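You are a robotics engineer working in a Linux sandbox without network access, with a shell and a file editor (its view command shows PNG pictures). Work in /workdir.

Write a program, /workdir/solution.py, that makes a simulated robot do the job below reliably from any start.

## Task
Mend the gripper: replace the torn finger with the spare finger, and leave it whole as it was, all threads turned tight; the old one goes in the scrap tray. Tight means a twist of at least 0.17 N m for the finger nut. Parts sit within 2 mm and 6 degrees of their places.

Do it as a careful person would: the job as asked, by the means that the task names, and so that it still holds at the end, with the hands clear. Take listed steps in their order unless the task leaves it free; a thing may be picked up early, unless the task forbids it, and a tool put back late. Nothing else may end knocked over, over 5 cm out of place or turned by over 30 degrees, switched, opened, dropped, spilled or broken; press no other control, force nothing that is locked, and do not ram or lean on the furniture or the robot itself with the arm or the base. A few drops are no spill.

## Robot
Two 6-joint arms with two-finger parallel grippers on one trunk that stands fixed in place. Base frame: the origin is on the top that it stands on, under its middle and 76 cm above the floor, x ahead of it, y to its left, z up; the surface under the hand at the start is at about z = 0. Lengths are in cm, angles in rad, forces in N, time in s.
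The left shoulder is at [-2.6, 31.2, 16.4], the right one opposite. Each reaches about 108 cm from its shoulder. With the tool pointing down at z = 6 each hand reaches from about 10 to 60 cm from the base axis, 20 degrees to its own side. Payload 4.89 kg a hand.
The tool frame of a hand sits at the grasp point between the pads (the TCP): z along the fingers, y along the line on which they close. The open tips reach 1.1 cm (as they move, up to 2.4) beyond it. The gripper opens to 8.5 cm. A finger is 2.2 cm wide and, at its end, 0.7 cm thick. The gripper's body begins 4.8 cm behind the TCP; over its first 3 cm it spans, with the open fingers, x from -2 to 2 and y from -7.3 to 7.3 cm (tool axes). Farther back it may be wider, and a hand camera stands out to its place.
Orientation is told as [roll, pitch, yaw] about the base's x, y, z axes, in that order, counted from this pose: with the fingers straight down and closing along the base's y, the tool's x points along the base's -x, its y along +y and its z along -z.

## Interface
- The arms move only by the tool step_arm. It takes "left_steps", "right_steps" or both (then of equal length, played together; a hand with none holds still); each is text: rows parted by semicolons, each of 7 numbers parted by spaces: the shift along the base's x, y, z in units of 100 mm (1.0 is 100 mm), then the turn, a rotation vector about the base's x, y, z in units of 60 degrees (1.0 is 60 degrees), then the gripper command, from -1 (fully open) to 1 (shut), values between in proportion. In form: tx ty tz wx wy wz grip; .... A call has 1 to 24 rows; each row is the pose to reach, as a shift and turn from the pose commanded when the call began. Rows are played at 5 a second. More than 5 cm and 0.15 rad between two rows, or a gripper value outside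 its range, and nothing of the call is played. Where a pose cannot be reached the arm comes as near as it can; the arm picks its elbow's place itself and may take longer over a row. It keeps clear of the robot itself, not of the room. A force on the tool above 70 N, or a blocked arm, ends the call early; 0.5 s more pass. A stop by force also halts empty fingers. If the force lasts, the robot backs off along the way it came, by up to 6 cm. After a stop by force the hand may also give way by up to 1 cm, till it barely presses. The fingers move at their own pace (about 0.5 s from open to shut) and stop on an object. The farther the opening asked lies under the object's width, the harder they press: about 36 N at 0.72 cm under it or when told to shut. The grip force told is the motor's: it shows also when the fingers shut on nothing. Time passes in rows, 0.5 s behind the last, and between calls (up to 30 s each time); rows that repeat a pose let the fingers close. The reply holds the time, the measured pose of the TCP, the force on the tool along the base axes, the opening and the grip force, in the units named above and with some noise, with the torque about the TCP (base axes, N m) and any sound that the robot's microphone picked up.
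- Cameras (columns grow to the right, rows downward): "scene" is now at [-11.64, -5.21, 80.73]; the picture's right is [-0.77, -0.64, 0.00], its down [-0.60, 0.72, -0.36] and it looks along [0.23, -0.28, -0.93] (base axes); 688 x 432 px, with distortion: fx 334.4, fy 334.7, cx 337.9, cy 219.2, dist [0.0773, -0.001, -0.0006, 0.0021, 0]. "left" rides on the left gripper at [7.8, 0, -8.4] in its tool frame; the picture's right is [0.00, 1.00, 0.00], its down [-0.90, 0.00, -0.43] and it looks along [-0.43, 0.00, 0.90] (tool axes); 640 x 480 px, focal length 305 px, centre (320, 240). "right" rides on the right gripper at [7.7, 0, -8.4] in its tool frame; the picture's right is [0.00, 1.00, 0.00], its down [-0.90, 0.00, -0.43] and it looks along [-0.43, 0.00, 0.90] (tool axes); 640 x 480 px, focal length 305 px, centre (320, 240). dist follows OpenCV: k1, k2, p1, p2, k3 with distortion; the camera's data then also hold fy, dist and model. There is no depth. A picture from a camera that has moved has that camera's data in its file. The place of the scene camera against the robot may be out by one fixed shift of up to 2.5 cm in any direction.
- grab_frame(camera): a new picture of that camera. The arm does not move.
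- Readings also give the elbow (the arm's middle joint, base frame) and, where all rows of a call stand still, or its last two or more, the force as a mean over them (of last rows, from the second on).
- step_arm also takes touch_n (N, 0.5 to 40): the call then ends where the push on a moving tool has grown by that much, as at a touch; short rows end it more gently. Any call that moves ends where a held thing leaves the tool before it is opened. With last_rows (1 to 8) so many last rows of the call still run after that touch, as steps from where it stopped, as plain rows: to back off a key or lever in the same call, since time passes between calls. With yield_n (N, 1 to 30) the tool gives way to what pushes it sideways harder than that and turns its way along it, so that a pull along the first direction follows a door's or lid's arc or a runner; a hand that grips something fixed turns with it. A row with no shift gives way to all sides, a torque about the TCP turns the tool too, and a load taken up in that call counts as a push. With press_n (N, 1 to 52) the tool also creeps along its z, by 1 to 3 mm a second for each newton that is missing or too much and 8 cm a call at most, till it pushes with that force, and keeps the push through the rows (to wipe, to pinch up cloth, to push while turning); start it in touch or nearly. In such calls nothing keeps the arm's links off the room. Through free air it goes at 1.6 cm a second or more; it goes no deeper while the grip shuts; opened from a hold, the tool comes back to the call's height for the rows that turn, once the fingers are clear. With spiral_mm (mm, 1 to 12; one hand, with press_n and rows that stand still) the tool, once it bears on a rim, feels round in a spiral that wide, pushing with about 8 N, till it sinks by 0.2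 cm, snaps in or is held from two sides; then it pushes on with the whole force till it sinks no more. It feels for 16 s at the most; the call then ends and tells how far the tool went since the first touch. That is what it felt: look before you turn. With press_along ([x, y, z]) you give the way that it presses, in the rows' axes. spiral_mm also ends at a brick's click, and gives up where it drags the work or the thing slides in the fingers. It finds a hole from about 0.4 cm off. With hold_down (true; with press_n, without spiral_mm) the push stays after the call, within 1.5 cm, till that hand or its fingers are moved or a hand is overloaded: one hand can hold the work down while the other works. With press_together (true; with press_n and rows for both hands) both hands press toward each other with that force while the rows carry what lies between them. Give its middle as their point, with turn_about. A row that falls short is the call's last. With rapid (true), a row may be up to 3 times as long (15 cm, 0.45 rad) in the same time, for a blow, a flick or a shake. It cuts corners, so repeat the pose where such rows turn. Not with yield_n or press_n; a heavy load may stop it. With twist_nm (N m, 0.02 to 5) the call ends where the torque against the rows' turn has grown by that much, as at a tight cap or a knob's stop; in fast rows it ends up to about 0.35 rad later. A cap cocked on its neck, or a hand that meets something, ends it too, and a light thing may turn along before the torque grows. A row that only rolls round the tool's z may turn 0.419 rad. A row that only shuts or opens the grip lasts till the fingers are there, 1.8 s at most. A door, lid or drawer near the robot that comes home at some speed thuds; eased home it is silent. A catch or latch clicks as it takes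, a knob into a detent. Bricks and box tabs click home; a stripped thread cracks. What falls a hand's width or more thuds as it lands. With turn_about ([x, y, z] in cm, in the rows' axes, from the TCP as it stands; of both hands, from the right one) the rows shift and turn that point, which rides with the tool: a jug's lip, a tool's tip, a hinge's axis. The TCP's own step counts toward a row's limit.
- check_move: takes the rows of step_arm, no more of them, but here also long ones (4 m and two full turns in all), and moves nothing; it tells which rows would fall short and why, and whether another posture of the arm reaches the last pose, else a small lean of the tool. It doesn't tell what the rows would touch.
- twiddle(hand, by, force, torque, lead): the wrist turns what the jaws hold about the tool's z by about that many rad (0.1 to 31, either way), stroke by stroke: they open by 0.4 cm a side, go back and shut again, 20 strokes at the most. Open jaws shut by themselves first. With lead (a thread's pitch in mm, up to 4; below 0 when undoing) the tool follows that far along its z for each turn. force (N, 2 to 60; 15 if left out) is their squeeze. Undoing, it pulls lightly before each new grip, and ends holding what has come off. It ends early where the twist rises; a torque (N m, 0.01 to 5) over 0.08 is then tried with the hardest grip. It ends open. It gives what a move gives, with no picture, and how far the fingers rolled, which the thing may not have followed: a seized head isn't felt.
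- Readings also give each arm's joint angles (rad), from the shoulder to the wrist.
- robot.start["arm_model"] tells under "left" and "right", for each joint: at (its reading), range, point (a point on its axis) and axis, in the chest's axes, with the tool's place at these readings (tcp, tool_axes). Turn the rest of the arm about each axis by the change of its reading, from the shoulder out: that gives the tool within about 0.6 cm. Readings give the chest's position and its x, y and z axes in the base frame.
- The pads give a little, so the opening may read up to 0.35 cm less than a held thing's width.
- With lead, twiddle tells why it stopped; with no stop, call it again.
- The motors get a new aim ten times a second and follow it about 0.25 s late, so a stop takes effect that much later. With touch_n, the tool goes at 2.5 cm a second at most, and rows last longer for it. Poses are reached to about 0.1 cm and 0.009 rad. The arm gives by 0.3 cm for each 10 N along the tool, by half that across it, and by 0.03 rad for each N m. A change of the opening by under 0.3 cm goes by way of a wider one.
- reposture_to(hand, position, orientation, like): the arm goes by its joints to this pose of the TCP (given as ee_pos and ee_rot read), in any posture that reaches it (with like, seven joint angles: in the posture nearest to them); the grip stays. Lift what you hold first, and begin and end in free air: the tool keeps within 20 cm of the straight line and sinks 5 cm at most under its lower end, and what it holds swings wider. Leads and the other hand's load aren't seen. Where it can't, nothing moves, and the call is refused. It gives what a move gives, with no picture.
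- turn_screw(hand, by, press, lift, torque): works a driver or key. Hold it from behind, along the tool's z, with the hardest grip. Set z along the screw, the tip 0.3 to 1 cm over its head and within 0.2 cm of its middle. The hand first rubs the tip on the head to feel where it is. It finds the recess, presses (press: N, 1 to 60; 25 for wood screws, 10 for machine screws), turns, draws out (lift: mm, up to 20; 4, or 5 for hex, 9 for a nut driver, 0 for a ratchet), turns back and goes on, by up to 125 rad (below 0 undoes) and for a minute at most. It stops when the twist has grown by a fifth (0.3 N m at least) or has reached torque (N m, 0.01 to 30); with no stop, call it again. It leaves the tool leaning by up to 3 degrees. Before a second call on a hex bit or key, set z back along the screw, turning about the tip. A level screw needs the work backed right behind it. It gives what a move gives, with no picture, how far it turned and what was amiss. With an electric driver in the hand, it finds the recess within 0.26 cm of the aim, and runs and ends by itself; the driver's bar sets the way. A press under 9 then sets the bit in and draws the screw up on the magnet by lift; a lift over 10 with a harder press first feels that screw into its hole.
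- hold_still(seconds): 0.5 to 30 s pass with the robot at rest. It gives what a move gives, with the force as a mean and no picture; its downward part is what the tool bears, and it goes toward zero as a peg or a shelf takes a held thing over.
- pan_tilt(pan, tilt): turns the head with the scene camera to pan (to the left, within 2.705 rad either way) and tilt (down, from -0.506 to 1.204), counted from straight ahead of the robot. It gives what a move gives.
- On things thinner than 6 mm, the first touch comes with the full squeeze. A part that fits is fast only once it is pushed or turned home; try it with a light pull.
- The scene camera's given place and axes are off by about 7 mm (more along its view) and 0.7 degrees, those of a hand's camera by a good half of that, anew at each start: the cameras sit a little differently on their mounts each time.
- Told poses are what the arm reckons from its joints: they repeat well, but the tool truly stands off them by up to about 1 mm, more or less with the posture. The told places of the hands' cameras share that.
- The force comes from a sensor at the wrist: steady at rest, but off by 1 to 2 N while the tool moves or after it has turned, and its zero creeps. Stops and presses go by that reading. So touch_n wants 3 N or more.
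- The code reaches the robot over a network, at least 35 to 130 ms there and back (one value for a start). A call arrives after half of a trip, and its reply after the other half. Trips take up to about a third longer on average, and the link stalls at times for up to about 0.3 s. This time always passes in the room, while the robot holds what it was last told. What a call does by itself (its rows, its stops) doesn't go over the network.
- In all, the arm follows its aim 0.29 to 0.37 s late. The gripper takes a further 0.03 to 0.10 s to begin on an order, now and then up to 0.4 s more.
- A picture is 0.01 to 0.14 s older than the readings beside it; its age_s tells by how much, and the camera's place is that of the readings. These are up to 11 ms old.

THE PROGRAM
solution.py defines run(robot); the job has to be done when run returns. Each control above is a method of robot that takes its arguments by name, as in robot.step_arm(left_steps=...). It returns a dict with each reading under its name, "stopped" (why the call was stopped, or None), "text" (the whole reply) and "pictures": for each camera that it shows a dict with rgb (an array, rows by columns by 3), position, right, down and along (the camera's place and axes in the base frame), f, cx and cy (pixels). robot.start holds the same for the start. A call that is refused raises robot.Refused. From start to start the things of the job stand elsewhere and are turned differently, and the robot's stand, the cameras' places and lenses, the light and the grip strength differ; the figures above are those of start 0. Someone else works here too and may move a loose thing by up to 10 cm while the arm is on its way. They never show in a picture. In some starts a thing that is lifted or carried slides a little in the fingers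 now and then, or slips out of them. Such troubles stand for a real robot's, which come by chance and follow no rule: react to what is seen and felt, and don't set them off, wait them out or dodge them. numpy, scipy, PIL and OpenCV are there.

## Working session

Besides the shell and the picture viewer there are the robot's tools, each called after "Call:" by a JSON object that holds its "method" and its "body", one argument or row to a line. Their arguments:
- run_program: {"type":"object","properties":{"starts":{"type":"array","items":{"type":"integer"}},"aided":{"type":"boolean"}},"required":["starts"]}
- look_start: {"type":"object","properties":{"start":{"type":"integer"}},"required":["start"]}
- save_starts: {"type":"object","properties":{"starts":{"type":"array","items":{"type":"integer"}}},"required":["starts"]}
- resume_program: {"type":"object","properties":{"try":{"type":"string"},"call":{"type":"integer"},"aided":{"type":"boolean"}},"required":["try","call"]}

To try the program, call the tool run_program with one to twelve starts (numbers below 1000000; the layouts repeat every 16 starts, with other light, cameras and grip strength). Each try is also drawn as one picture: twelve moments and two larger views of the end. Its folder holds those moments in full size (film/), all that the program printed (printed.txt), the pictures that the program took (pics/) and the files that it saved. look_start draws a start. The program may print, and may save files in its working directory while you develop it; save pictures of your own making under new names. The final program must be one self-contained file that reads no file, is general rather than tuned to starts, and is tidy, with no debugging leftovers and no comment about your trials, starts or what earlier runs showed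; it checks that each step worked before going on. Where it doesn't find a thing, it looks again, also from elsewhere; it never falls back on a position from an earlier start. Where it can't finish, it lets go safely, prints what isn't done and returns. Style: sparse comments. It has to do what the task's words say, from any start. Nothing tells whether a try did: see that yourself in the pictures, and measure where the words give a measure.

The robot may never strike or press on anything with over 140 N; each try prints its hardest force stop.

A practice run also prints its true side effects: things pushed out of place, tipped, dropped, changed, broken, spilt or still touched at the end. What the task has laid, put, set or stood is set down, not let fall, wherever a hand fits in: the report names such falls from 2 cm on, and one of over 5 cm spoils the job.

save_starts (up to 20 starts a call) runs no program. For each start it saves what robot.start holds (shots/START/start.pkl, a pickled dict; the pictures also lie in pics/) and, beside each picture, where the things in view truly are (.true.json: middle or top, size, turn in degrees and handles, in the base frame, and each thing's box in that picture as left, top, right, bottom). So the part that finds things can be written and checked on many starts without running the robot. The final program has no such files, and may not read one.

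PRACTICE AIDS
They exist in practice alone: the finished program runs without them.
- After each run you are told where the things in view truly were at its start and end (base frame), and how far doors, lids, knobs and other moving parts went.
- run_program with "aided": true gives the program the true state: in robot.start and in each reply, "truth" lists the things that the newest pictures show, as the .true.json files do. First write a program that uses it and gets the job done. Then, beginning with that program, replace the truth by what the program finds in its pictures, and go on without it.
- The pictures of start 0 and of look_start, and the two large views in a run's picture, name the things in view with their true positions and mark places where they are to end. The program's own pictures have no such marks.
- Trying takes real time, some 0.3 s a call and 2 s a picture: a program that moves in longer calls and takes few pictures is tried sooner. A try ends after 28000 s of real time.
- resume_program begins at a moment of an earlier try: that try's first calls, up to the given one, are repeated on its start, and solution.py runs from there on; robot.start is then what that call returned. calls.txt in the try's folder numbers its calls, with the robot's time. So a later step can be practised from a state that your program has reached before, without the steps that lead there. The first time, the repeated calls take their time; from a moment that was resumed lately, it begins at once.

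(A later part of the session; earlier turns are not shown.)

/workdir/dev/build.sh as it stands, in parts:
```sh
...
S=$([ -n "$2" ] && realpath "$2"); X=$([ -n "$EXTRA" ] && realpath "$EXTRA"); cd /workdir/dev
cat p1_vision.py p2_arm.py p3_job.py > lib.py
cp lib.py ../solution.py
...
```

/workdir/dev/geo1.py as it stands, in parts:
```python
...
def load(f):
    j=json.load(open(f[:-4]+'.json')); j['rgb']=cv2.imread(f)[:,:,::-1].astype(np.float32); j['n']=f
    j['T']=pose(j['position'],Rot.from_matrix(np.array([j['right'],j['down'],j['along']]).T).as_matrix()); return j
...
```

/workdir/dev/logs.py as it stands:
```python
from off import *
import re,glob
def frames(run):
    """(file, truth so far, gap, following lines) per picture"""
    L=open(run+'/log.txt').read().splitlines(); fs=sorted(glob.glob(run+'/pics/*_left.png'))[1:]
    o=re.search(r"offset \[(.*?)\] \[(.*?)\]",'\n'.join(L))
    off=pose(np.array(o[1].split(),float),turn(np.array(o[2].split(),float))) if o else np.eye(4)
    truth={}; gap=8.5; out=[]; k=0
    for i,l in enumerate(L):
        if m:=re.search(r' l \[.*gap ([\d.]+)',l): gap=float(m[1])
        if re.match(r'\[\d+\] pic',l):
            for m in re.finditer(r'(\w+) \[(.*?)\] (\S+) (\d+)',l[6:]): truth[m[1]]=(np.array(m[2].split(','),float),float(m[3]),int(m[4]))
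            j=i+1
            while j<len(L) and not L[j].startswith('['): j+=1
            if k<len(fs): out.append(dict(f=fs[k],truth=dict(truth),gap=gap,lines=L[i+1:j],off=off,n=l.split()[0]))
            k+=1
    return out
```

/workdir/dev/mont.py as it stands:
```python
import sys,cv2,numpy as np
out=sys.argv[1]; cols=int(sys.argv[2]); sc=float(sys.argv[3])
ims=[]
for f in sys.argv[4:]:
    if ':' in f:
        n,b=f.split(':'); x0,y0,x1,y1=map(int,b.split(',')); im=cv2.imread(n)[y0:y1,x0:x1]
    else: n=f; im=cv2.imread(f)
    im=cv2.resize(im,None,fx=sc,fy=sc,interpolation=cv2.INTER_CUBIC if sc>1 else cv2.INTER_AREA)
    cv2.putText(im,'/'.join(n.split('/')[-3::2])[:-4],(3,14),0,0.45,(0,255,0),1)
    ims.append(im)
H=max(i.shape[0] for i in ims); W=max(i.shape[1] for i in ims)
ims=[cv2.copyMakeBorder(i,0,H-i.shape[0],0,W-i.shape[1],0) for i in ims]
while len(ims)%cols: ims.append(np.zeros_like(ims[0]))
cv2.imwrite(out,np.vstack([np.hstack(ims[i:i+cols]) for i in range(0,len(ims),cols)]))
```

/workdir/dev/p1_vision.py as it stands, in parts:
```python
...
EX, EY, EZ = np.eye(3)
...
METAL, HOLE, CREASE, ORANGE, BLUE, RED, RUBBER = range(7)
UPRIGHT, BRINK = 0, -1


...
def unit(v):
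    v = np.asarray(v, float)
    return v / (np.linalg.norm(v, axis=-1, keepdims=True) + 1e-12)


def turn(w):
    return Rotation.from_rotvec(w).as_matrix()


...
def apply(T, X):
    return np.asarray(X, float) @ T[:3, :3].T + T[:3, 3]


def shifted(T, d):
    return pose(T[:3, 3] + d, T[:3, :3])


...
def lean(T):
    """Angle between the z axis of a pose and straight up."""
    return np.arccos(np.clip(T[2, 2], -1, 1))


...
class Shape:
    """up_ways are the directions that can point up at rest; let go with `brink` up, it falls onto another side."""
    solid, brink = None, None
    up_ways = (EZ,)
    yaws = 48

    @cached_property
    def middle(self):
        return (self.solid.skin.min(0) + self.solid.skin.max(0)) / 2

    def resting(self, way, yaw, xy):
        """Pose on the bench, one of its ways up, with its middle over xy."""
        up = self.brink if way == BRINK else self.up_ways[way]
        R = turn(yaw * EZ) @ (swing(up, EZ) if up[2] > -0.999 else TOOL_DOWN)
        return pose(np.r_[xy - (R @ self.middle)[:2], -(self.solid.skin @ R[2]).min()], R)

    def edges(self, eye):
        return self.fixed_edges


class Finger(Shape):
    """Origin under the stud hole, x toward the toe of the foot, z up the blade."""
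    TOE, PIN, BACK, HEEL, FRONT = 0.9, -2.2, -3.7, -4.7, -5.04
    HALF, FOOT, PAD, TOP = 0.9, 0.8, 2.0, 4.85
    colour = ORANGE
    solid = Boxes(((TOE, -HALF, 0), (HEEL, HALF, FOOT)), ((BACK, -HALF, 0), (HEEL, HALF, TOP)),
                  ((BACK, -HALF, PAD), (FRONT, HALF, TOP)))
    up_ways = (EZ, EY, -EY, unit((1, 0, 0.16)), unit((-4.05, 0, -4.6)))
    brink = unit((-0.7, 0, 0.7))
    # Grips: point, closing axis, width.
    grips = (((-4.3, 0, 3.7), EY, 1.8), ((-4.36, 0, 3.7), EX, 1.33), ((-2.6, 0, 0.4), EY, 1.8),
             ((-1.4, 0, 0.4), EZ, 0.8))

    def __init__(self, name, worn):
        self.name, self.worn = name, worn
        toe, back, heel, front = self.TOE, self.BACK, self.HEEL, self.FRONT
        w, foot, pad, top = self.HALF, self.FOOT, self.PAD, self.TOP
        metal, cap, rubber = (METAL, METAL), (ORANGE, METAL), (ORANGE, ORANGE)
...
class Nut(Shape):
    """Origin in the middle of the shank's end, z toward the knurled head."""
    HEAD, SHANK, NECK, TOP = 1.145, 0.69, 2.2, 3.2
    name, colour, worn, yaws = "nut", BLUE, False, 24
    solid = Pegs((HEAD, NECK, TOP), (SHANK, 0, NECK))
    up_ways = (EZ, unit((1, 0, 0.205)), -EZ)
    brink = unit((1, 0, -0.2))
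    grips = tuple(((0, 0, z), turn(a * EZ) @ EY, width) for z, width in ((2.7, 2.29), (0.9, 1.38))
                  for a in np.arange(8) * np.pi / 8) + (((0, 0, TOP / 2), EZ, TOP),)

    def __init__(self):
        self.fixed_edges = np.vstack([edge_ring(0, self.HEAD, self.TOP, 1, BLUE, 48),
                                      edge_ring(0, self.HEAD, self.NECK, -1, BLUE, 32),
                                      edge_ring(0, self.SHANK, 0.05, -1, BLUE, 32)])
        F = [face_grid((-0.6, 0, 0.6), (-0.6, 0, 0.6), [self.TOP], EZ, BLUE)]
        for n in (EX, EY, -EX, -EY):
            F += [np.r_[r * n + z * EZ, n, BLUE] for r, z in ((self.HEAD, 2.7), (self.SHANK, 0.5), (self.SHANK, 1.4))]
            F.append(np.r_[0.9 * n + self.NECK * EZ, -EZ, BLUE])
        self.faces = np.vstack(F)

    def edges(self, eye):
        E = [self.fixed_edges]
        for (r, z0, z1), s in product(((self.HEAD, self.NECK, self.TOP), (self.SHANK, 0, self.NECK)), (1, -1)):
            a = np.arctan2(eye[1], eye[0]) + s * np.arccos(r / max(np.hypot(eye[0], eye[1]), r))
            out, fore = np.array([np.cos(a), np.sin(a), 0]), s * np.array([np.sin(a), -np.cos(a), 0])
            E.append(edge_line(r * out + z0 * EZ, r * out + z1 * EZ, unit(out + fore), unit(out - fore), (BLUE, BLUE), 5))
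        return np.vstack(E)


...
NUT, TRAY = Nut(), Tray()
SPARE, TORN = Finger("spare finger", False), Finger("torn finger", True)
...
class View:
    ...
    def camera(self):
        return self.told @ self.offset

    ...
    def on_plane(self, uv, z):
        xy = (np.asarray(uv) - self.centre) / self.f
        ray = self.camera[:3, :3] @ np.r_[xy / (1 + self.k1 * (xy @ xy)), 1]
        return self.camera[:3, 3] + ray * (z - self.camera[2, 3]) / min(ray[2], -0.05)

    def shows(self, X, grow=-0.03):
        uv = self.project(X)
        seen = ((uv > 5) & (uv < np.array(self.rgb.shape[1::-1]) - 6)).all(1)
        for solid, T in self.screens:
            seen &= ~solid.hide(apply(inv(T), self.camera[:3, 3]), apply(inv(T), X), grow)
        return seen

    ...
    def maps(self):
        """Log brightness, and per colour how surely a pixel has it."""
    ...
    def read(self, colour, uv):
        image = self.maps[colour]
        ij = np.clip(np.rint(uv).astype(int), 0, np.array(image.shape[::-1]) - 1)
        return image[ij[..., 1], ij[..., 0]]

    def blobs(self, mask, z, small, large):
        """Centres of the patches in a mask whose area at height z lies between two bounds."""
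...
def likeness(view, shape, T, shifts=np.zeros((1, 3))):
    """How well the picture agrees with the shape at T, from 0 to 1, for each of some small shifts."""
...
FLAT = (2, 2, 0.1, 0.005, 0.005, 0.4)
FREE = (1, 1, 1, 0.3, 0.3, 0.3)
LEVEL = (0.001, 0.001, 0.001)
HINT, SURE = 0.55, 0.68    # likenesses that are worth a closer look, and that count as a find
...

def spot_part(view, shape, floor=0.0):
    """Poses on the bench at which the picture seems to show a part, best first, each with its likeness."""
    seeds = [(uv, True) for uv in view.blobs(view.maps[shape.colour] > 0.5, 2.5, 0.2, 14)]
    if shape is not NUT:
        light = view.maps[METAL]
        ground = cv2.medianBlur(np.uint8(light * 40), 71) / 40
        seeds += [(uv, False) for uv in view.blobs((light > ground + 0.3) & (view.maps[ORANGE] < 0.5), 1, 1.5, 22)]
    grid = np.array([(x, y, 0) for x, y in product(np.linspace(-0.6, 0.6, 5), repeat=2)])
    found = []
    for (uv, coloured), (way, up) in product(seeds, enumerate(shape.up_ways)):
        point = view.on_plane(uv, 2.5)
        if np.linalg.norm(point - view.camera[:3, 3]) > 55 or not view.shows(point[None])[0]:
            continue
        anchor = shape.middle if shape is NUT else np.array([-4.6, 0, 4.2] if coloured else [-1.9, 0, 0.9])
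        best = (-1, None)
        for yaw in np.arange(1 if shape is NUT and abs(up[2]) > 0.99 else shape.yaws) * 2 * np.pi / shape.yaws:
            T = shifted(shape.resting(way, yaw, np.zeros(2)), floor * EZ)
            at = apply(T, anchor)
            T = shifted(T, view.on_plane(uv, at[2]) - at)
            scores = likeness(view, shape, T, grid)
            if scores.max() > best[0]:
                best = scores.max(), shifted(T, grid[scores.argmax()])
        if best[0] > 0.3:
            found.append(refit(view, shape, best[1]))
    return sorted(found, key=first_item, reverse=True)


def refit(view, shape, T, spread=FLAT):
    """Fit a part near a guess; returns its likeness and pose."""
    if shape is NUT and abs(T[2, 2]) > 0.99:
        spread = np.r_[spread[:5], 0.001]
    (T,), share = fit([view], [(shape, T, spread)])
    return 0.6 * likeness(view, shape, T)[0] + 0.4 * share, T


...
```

View /workdir/pics/a.png

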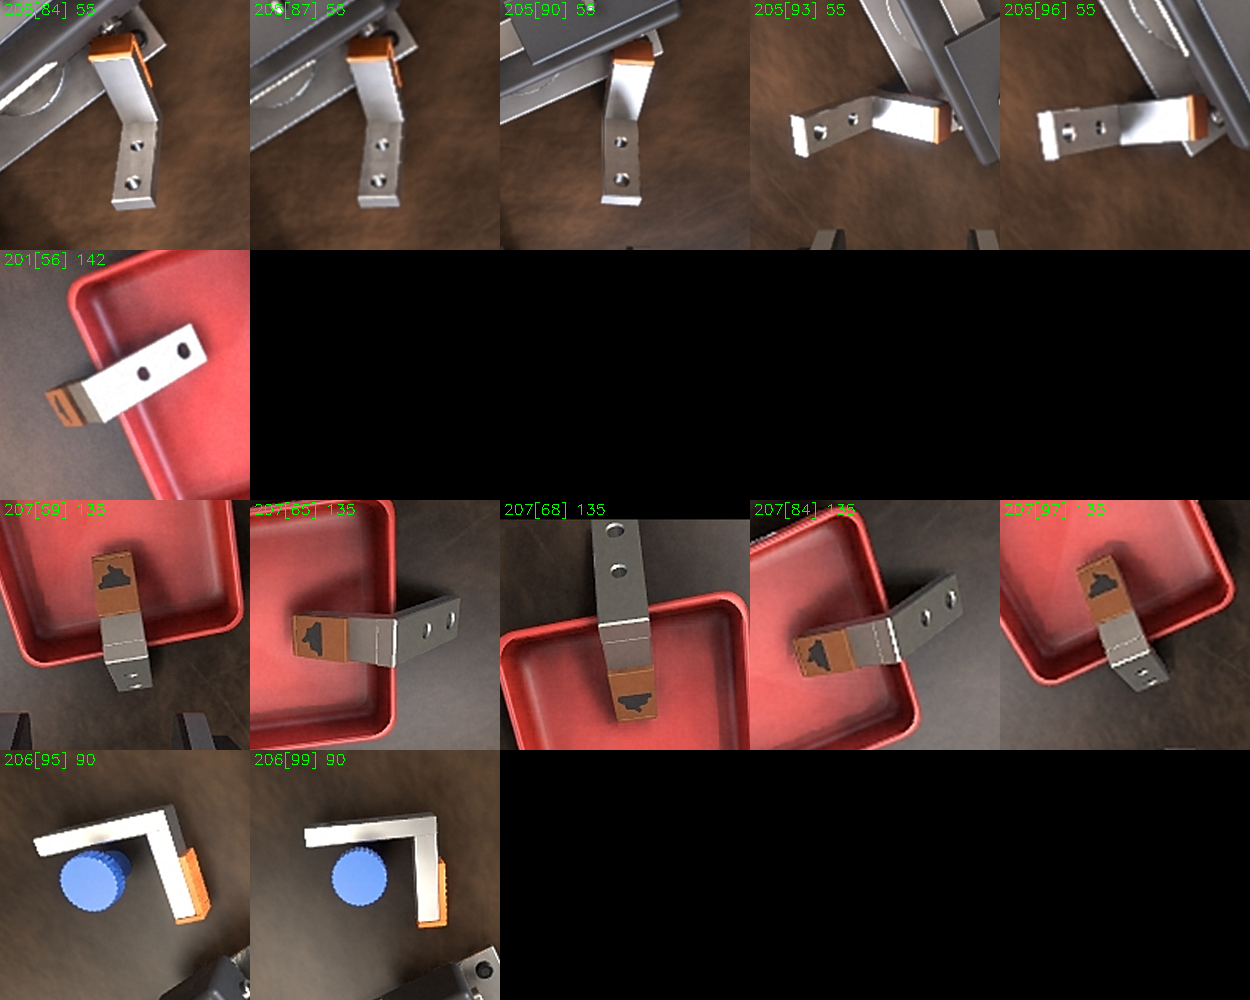

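```bash
cd /workdir && python3 - <<'E'
import json,glob,collections,numpy as np
D=collections.defaultdict(list)
for s in range(16):
    seen={}
    for f in glob.glob(f'shots/{s}/**/*.true.json',recursive=True):
        j=json.load(open(f)); 
        for t in (j if isinstance(j,list) else j.get('things',[])): seen[t['name']]=t
    for n,t in seen.items(): D[n].append(t)
for n,L in D.items():
    t=L[0]; print(n,len(L),{k:v for k,v in t.items() if k in('size','top')},[np.round(x.get('centre',x.get('top')))[:2].tolist() for x in L[:4]])
E
python3 dev/mont.py pics/a.png 2 1 runs/022_start203/pics/0{00_scene,0[0-9]_left}.png 2>/dev/null; ls runs/022_start203/pics | head; ls runs/022_start203
```

```text
gripper finger 16 {'size': [5.9, 1.8, 4.8]} [[14.0, -12.0], [14.0, -7.0], [14.0, -17.0], [14.0, -7.0]]
spare finger 15 {'size': [5.9, 1.8, 4.8]} [[3.0, -27.0], [13.0, -27.0], [8.0, -20.0], [12.0, -26.0]]
finger nut 16 {'size': [2.3, 2.3, 3.2]} [[14.0, -22.0], [14.0, -17.0], [14.0, -27.0], [14.0, -17.0]]
torn finger 16 {'size': [5.9, 1.8, 4.8]} [[14.0, -20.0], [14.0, -15.0], [14.0, -25.0], [14.0, -15.0]]
scrap 16 {'top': [12.8, 2.5, 0.4], 'size': [11.4, 9.4]} [[13.0, 2.0], [13.0, 8.0], [13.0, -2.0], [13.0, 8.0]]
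flux remover bottle trigger 4 {} [[29.0, -56.0], [29.0, -51.0], [29.0, -51.0], [29.0, -51.0]]
flux remover bottle 13 {'size': [9.9, 5.2, 22.5]} [[28.0, -53.0], [28.0, -48.0], [28.0, -48.0], [28.0, -53.0]]
preheater dial 12 {} [[47.0, -50.0], [47.0, -46.0], [47.0, -46.0], [47.0, -50.0]]
yellow jar lid 16 {'size': [5.3, 5.3, 3.0]} [[51.0, -4.0], [51.0, 1.0], [51.0, -9.0], [51.0, 1.0]]
circuit board 6 {'size': [8.0, 5.6, 1.4]} [[39.0, -34.0], [39.0, -40.0], [39.0, -29.0], [39.0, -45.0]]
washer jar 15 {'size': [5.8, 5.8, 9.6]} [[51.0, -4.0], [51.0, 1.0], [51.0, 1.0], [51.0, -4.0]]
sticky note pad 8 {'size': [7.6, 7.6, 0.7]} [[41.0, 1.0], [41.0, 6.0], [41.0, 1.0], [41.0, 6.0]]
small screwdriver 4 {'size': [1.4, 11.2, 1.4]} [[36.0, 6.0], [36.0, 11.0], [36.0, 6.0], [36.0, 6.0]]
driver bit 4 {'size': [0.7, 6.0, 0.6]} [[43.0, 5.0], [43.0, 10.0], [43.0, 5.0], [43.0, 5.0]]
steel washer 13 {'size': [3.8, 3.8, 0.3]} [[51.0, 0.0], [51.0, -4.0], [51.0, 0.0], [51.0, 0.0]]
yellow pencil 5 {'size': [0.8, 16.7, 0.7]} [[46.0, 7.0], [46.0, 2.0], [46.0, 7.0], [46.0, 2.0]]
parts bag 7 {} [[69.0, -11.0], [69.0, -1.0], [69.0, -1.0], [69.0, -1.0]]
pen pot 9 {'size': [8.0, 8.0, 9.8]} [[55.0, -27.0], [55.0, -17.0], [55.0, -17.0], [55.0, -17.0]]
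pulley pack 4 {'size': [9.8, 8.6, 5.0]} [[66.0, -20.0], [66.0, -10.0], [66.0, -10.0], [66.0, -10.0]]
charger plus contact 1 {} [[60.0, -35.0]]
charger minus contact 1 {} [[55.0, -35.0]]
cell charger 1 {'size': [6.0, 10.0, 2.3]} [[58.0, -35.0]]
parts carton 4 {'size': [22.5, 19.6, 9.2]} [[65.0, -13.0], [65.0, -3.0], [65.0, -3.0], [65.0, -3.0]]
coupler pack 6 {'size': [9.8, 8.6, 3.4]} [[58.0, -15.0], [58.0, -5.0], [58.0, -5.0], [58.0, -5.0]]
aa battery 6 {'size': [5.0, 1.4, 1.5]} [[45.0, -18.0], [45.0, -18.0], [45.0, -15.0], [45.0, -15.0]]
sponge 2 {} [[27.0, -32.0], [27.0, -32.0]]
eraser 4 {'size': [6.2, 2.2, 1.2]} [[25.0, -7.0], [25.0, -2.0], [25.0, -2.0], [25.0, -2.0]]
belt pack 2 {'size': [9.8, 8.6, 3.4]} [[64.0, 3.0], [64.0, 3.0]]
000_left.json
000_left.png
000_right.json
000_right.png
000_scene.json
000_scene.png
009_left.json
009_left.png
012_left.json
012_left.png
calls.txt
film
film.png
log.txt
pics
printed.txt
solution.py
state_200.pkl
state_214.pkl
state_22.pkl
state_253.pkl
state_276.pkl
state_60.pkl
state_71.pkl
state_77.pkl
state_94.pkl
```

```bash
cd /workdir/dev && python3 - <<'E'
s=open('p1_vision.py').read()
s=s.replace("UPRIGHT, BRINK = 0, -1\n","UPRIGHT = (0, 0, 1)\n")
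s=s.replace('''    up_ways = (EZ,)
    yaws = 48
''','''    up_ways = (UPRIGHT,)
    yaws = 48
''')
s=s.replace('''        """Pose on the bench, one of its ways up, with its middle over xy."""
        up = self.brink if way == BRINK else self.up_ways[way]
''','''        """Pose on the bench, a given way up, with its middle over xy."""
        up = unit(way)
''')
s=s.replace('''    up_ways = (EZ, EY, -EY, unit((1, 0, 0.16)), unit((-4.05, 0, -4.6)))
    brink = unit((-0.7, 0, 0.7))
''','''    up_ways = (UPRIGHT, (0, 1, 0), (0, -1, 0), (0.99, 0, 0.16), (-0.66, 0, -0.75))
    brink = (-0.71, 0, 0.71)
''')
s=s.replace('''    up_ways = (EZ, unit((1, 0, 0.205)), -EZ)
    brink = unit((1, 0, -0.2))
''','''    up_ways = (UPRIGHT, (0.98, 0, 0.2), (0, 0, -1))
    brink = (0.98, 0, -0.2)
''')
a=s.index("def spot_part("); b=s.index("def refit(")
s=s[:a]+'''def spot_part(view, shape, floor=0.0, leaning=False):
    """Poses on the bench at which the picture seems to show a part, best first, each with its likeness.

    With leaning, the part may rest any way up, as it does against something else.
    """
    seeds = [(uv, True) for uv in view.blobs(view.maps[shape.colour] > 0.5, 2.5, 0.2, 14)]
    if shape is not NUT and not leaning:
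        light = view.maps[METAL]
        ground = cv2.medianBlur(np.uint8(light * 40), 71) / 40
        seeds += [(uv, False) for uv in view.blobs((light > ground + 0.3) & (view.maps[ORANGE] < 0.5), 1, 1.5, 22)]
    grid = np.array([(x, y, 0) for x, y in product(np.linspace(-0.6, 0.6, 5), repeat=2)])
    found = []
    for (uv, coloured), way in product(seeds, shape.leaning_ways if leaning else shape.up_ways):
        point = view.on_plane(uv, 2.5)
        if np.linalg.norm(point - view.camera[:3, 3]) > 55 or not view.shows(point[None])[0]:
            continue
        anchor = shape.middle if shape is NUT else np.array([-4.6, 0, 4.2] if coloured else [-1.9, 0, 0.9])
        best = (-1, None)
        for yaw in np.arange(1 if shape is NUT and abs(way[2]) > 0.99 else shape.yaws) * 2 * np.pi / shape.yaws:
            T = shifted(shape.resting(way, yaw, np.zeros(2)), floor * EZ)
            at = apply(T, anchor)
            T = shifted(T, view.on_plane(uv, at[2]) - at)
            scores = likeness(view, shape, T, grid)
            if scores.max() > best[0]:
                best = scores.max(), shifted(T, grid[scores.argmax()])
        if best[0] > 0.3:
            found.append(refit(view, shape, best[1], LEANING if leaning else FLAT))
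    return sorted(found, key=first_item, reverse=True)


'''+s[b:]
s=s.replace("FREE = (1, 1, 1, 0.3, 0.3, 0.3)\n","LEANING = (2, 2, 0.4, 0.3, 0.3, 0.4)\nFREE = (1, 1, 1, 0.3, 0.3, 0.3)\n")
s=s.replace("""    brink = (-0.71, 0, 0.71)
""","""    brink = (-0.71, 0, 0.71)
    leaning_ways = tuple(turn(2.4 * k * EZ) @ (np.sqrt(1 - z * z), 0, z) for k, z in enumerate(np.linspace(-0.98, 0.98, 70)))
""")
s=s.replace("""    brink = (0.98, 0, -0.2)
""","""    brink = (0.98, 0, -0.2)
    leaning_ways = tuple((np.sin(a), 0, np.cos(a)) for a in np.linspace(0, np.pi, 10))
""")
open('p1_vision.py','w').write(s)
E
cat > t_lean.py <<'E'
from logs import *
import os
SH={'spare':SPARE,'torn':TORN,'nut':NUT}
for run in sys.argv[2:]:
  seen={}
  for fr in frames(run):
    for name,shape in SH.items():
        t=fr['truth'].get(name)
        if t is None or t[0][2]>5 or not any('spot_part' in l and shape.name in l for l in fr['lines']): continue
        v=load(fr['f'],round(fr['gap'],1),fr['off']); d=np.linalg.norm(v.camera[:3,3]-t[0])
        key=(name,tuple(t[0].round()),t[2]); S=seen.setdefault(key,[])
        if not v.shows(t[0][None])[0] or d>30 or any(np.linalg.norm(v.camera[:3,3]-c)<4 for c in S) or len(S)>=int(sys.argv[1]): continue
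        S.append(v.camera[:3,3]); out=[]; t0=time.process_time()
        for leaning in (False,True):
            r=[x for x in spot_part(v,shape,0,leaning) if np.linalg.norm((apply(x[1],shape.middle)-t[0])[:2])<5]
            out.append(f"{r[0][0]:.2f} e{np.linalg.norm((apply(r[0][1],shape.middle)-t[0])[:2]):.1f} z{apply(r[0][1],shape.middle)[2]:.1f} l{np.degrees(lean(r[0][1])):3.0f}" if r else 'none')
        print(run[-3:],fr['n'],name,t[0],t[2],f'd{d:.0f} |',' | '.join(out),f'{time.process_time()-t0:.0f}s',flush=True)
E
export OMP_NUM_THREADS=1; (python3 t_lean.py 3 ../runs/022_start20[0157] > /tmp/a0.txt 2>&1 & python3 t_lean.py 2 ../runs/022_start20[2346] > /tmp/a1.txt 2>&1; wait); cat /tmp/a0.txt /tmp/a1.txt
```

```text
200 [19] spare [ 12.1 -22.9   2.4] 0 d27 | 0.83 e0.1 z2.4 l  0 | 0.85 e0.2 z2.7 l  0 33s
200 [44] nut [  7.2 -17.1   1.6] 0 d23 | 0.85 e0.1 z1.7 l  0 | 0.93 e0.2 z2.0 l  1 0s
200 [64] torn [12.9  7.4  2.8] 0 d21 | 0.81 e0.1 z2.5 l  0 | 0.81 e0.0 z2.8 l  1 20s
200 [67] spare [ 12.1 -22.9   2.4] 0 d22 | 0.87 e0.1 z2.4 l  0 | 0.88 e0.1 z2.7 l  1 16s
200 [102] spare [ 17.5 -28.5   2.4] 0 d22 | 0.89 e0.1 z2.5 l  0 | 0.87 e0.2 z2.8 l  1 13s
200 [115] spare [ 20.2 -26.5   0.9] 90 d24 | 0.96 e0.1 z0.9 l 90 | 0.96 e0.2 z1.2 l 90 12s
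200 [135] spare [ -0.5 -17.    2.4] 0 d22 | 0.91 e0.0 z2.4 l  0 | 0.89 e0.1 z2.6 l  1 8s
200 [148] spare [ -1.1 -16.4   2.4] 0 d22 | 0.87 e0.1 z2.4 l  0 | 0.90 e0.1 z2.7 l  1 9s
200 [167] spare [ -0.4 -12.2   0.9] 90 d25 | 0.90 e0.1 z0.9 l 90 | 0.90 e0.2 z1.4 l 91 16s
200 [200] spare [ 14.  -24.    0.9] 90 d23 | 0.79 e0.1 z0.9 l 90 | 0.91 e0.5 z1.5 l117 11s
200 [220] spare [ 13.9 -24.1   0.9] 90 d23 | 0.82 e0.0 z1.0 l 90 | 0.90 e0.1 z1.4 l 91 22s
200 [293] spare [ 17.9 -33.1   2.4] 0 d22 | 0.86 e0.1 z2.4 l  0 | 0.87 e0.1 z2.7 l  1 6s
200 [390] torn [12.9  7.4  2.8] 0 d21 | 0.81 e0.0 z2.5 l  0 | 0.65 e1.3 z3.9 l 53 10s
201 [18] spare [ 10.6 -23.4   2.4] 0 d28 | 0.86 e0.1 z2.4 l  0 | 0.62 e0.1 z1.5 l106 37s
201 [59] torn [17.4  6.6  0.9] 142 d23 | 0.77 e0.1 z0.7 l139 | 0.79 e0.6 z2.5 l 15 14s
201 [62] spare [ 10.6 -23.4   2.4] 0 d22 | 0.93 e0.0 z2.5 l  0 | 0.92 e0.1 z2.6 l  0 12s
201 [76] spare [ 10.2 -25.1   0.9] 90 d23 | 0.86 e0.1 z0.9 l 90 | 0.93 e0.1 z1.2 l 96 17s
201 [106] spare [  4.  -16.9   0.9] 90 d23 | 0.88 e0.0 z0.9 l 90 | 0.89 e0.3 z2.0 l 89 7s
205 [19] spare [ 5.6 -9.   2.4] 0 d25 | 0.67 e0.0 z2.4 l  0 | 0.62 e1.7 z3.4 l 94 70s
205 [64] torn [13.9  3.1  2.8] 0 d21 | 0.90 e0.1 z2.6 l  0 | 0.75 e0.5 z3.1 l 15 41s
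205 [67] spare [ 5.6 -9.   2.4] 0 d21 | 0.85 e0.1 z2.4 l  0 | 0.74 e0.2 z2.9 l 10 25s
205 [84] spare [  8.2 -14.5   3.5] 55 d21 | 0.41 e0.2 z2.4 l  0 | 0.89 e0.1 z3.2 l 54 21s
205 [90] spare [  8.2 -14.5   3.5] 55 d21 | 0.48 e1.4 z2.5 l  0 | 0.84 e0.2 z3.2 l 54 30s
205 [93] spare [  8.2 -14.5   3.5] 55 d21 | 0.37 e3.0 z0.7 l139 | 0.71 e0.2 z3.1 l 54 33s
207 [62] torn [13.1 13.4  0.9] 135 d24 | 0.77 e0.3 z0.8 l139 | 0.90 e0.1 z0.8 l134 15s
207 [65] torn [13.1 13.4  0.9] 135 d23 | 0.60 e0.3 z0.7 l139 | 0.65 e1.4 z3.5 l 20 15s
207 [68] torn [13.1 13.4  0.9] 135 d22 | 0.78 e0.2 z0.7 l139 | 0.84 e0.1 z1.0 l136 12s
207 [110] spare [  0.  -19.9   2.4] 0 d21 | 0.98 e0.0 z2.4 l  0 | 0.96 e0.0 z2.4 l  1 7s
207 [132] nut [ 11.3 -23.8   1. ] 79 d22 | 0.93 e0.0 z1.0 l 78 | 0.93 e0.1 z1.2 l 80 1s
207 [165] nut [ -1.  -30.1   1. ] 79 d22 | 0.97 e0.0 z1.0 l 78 | 0.98 e0.1 z1.1 l 79 0s
207 [202] nut [ 14.9 -24.6   1. ] 79 d22 | 0.98 e0.1 z1.0 l 78 | 0.98 e0.1 z1.3 l 79 1s
207 [222] nut [  4.  -17.    1.6] 0 d22 | 1.00 e0.0 z1.6 l  0 | 1.00 e0.1 z1.6 l  5 0s
202 [18] spare [ 13.1 -25.3   2.4] 0 d28 | 0.83 e0.1 z2.4 l  0 | 0.87 e0.1 z2.5 l  1 49s
202 [63] torn [12.8  7.5  2.8] 0 d21 | 0.89 e0.1 z2.5 l  0 | 0.77 e0.1 z2.9 l  2 23s
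202 [66] spare [ 13.1 -25.3   2.4] 0 d22 | 0.97 e0.1 z2.4 l  0 | 0.85 e0.0 z2.6 l  5 17s
202 [80] spare [ 17.1 -25.8   0.9] 90 d24 | 0.98 e0.1 z0.9 l 90 | 0.98 e0.1 z1.0 l 89 18s
203 [19] spare [  7.8 -23.3   2.4] 0 d26 | 0.87 e0.1 z2.4 l  0 | 0.66 e2.6 z3.7 l114 45s
203 [77] torn [12.8  2.7  2.8] 0 d21 | 0.88 e0.1 z2.5 l  0 | 0.80 e0.3 z2.8 l 12 16s
203 [80] spare [  7.8 -23.3   2.4] 0 d22 | 0.91 e0.0 z2.4 l  0 | 0.93 e0.1 z2.7 l  1 24s
203 [97] spare [  3.7 -19.8   0.9] 90 d23 | 0.84 e0.1 z0.9 l 90 | 0.88 e0.1 z1.2 l 91 24s
203 [135] spare [  7.5 -28.1   0.9] 90 d23 | 0.93 e0.0 z0.9 l 90 | 0.94 e0.0 z1.2 l 91 35s
203 [180] spare [  4.1 -10.4   2.4] 0 d22 | 0.95 e0.1 z2.4 l  0 | 0.95 e0.1 z2.5 l  1 13s
203 [203] nut [ 17.9 -29.    1.6] 0 d22 | 0.97 e0.1 z1.6 l  0 | 1.00 e0.1 z1.8 l  4 1s
203 [220] nut [ 17.8 -28.8   1.6] 0 d23 | 0.96 e0.1 z1.7 l  0 | 0.99 e0.1 z1.8 l  1 1s
203 [282] torn [12.8  2.7  2.8] 0 d21 | 0.94 e0.1 z2.5 l  0 | 0.72 e0.3 z2.9 l 13 19s
204 [61] torn [12.6  7.8  2.8] 0 d21 | 0.89 e0.1 z2.5 l  0 | 0.79 e0.3 z2.7 l 12 28s
204 [66] spare [ -1.3 -14.4   2.4] 0 d21 | 0.89 e0.1 z2.5 l  0 | 0.74 e0.2 z2.7 l  9 29s
204 [88] spare [ -1.7 -13.9   2.4] 0 d21 | 0.83 e0.0 z2.5 l  0 | 0.84 e0.0 z2.5 l  1 50s
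204 [110] spare [  7.5 -23.5   2.4] 0 d21 | 0.87 e0.0 z2.4 l  0 | 0.56 e0.6 z2.8 l 18 42s
204 [164] spare [  5.4 -22.2   2.4] 0 d21 | 0.91 e0.1 z2.4 l  0 | 0.90 e0.1 z2.5 l  2 13s
204 [186] nut [ 14.  -24.    1.6] 0 d22 | 0.98 e0.0 z1.6 l  0 | 1.00 e0.1 z1.8 l  3 1s
204 [249] torn [12.6  7.8  2.8] 0 d21 | 0.94 e0.1 z2.5 l  0 | 0.65 e0.4 z3.2 l 13 25s
206 [78] torn [12.8  6.9  2.8] 0 d20 | 0.89 e0.1 z2.5 l  0 | 0.76 e0.4 z2.6 l 12 34s
206 [81] spare [  0.6 -27.    2.4] 0 d21 | 0.93 e0.1 z2.4 l  0 | 0.76 e0.1 z3.1 l  6 20s
206 [95] spare [ 13.4 -23.4   0.9] 90 d24 | 0.97 e0.1 z0.9 l 90 | 0.94 e0.1 z0.9 l 91 22s
206 [99] spare [ 13.4 -23.4   0.9] 90 d22 | 0.89 e0.2 z0.9 l 90 | 0.89 e0.2 z1.1 l 91 27s
```

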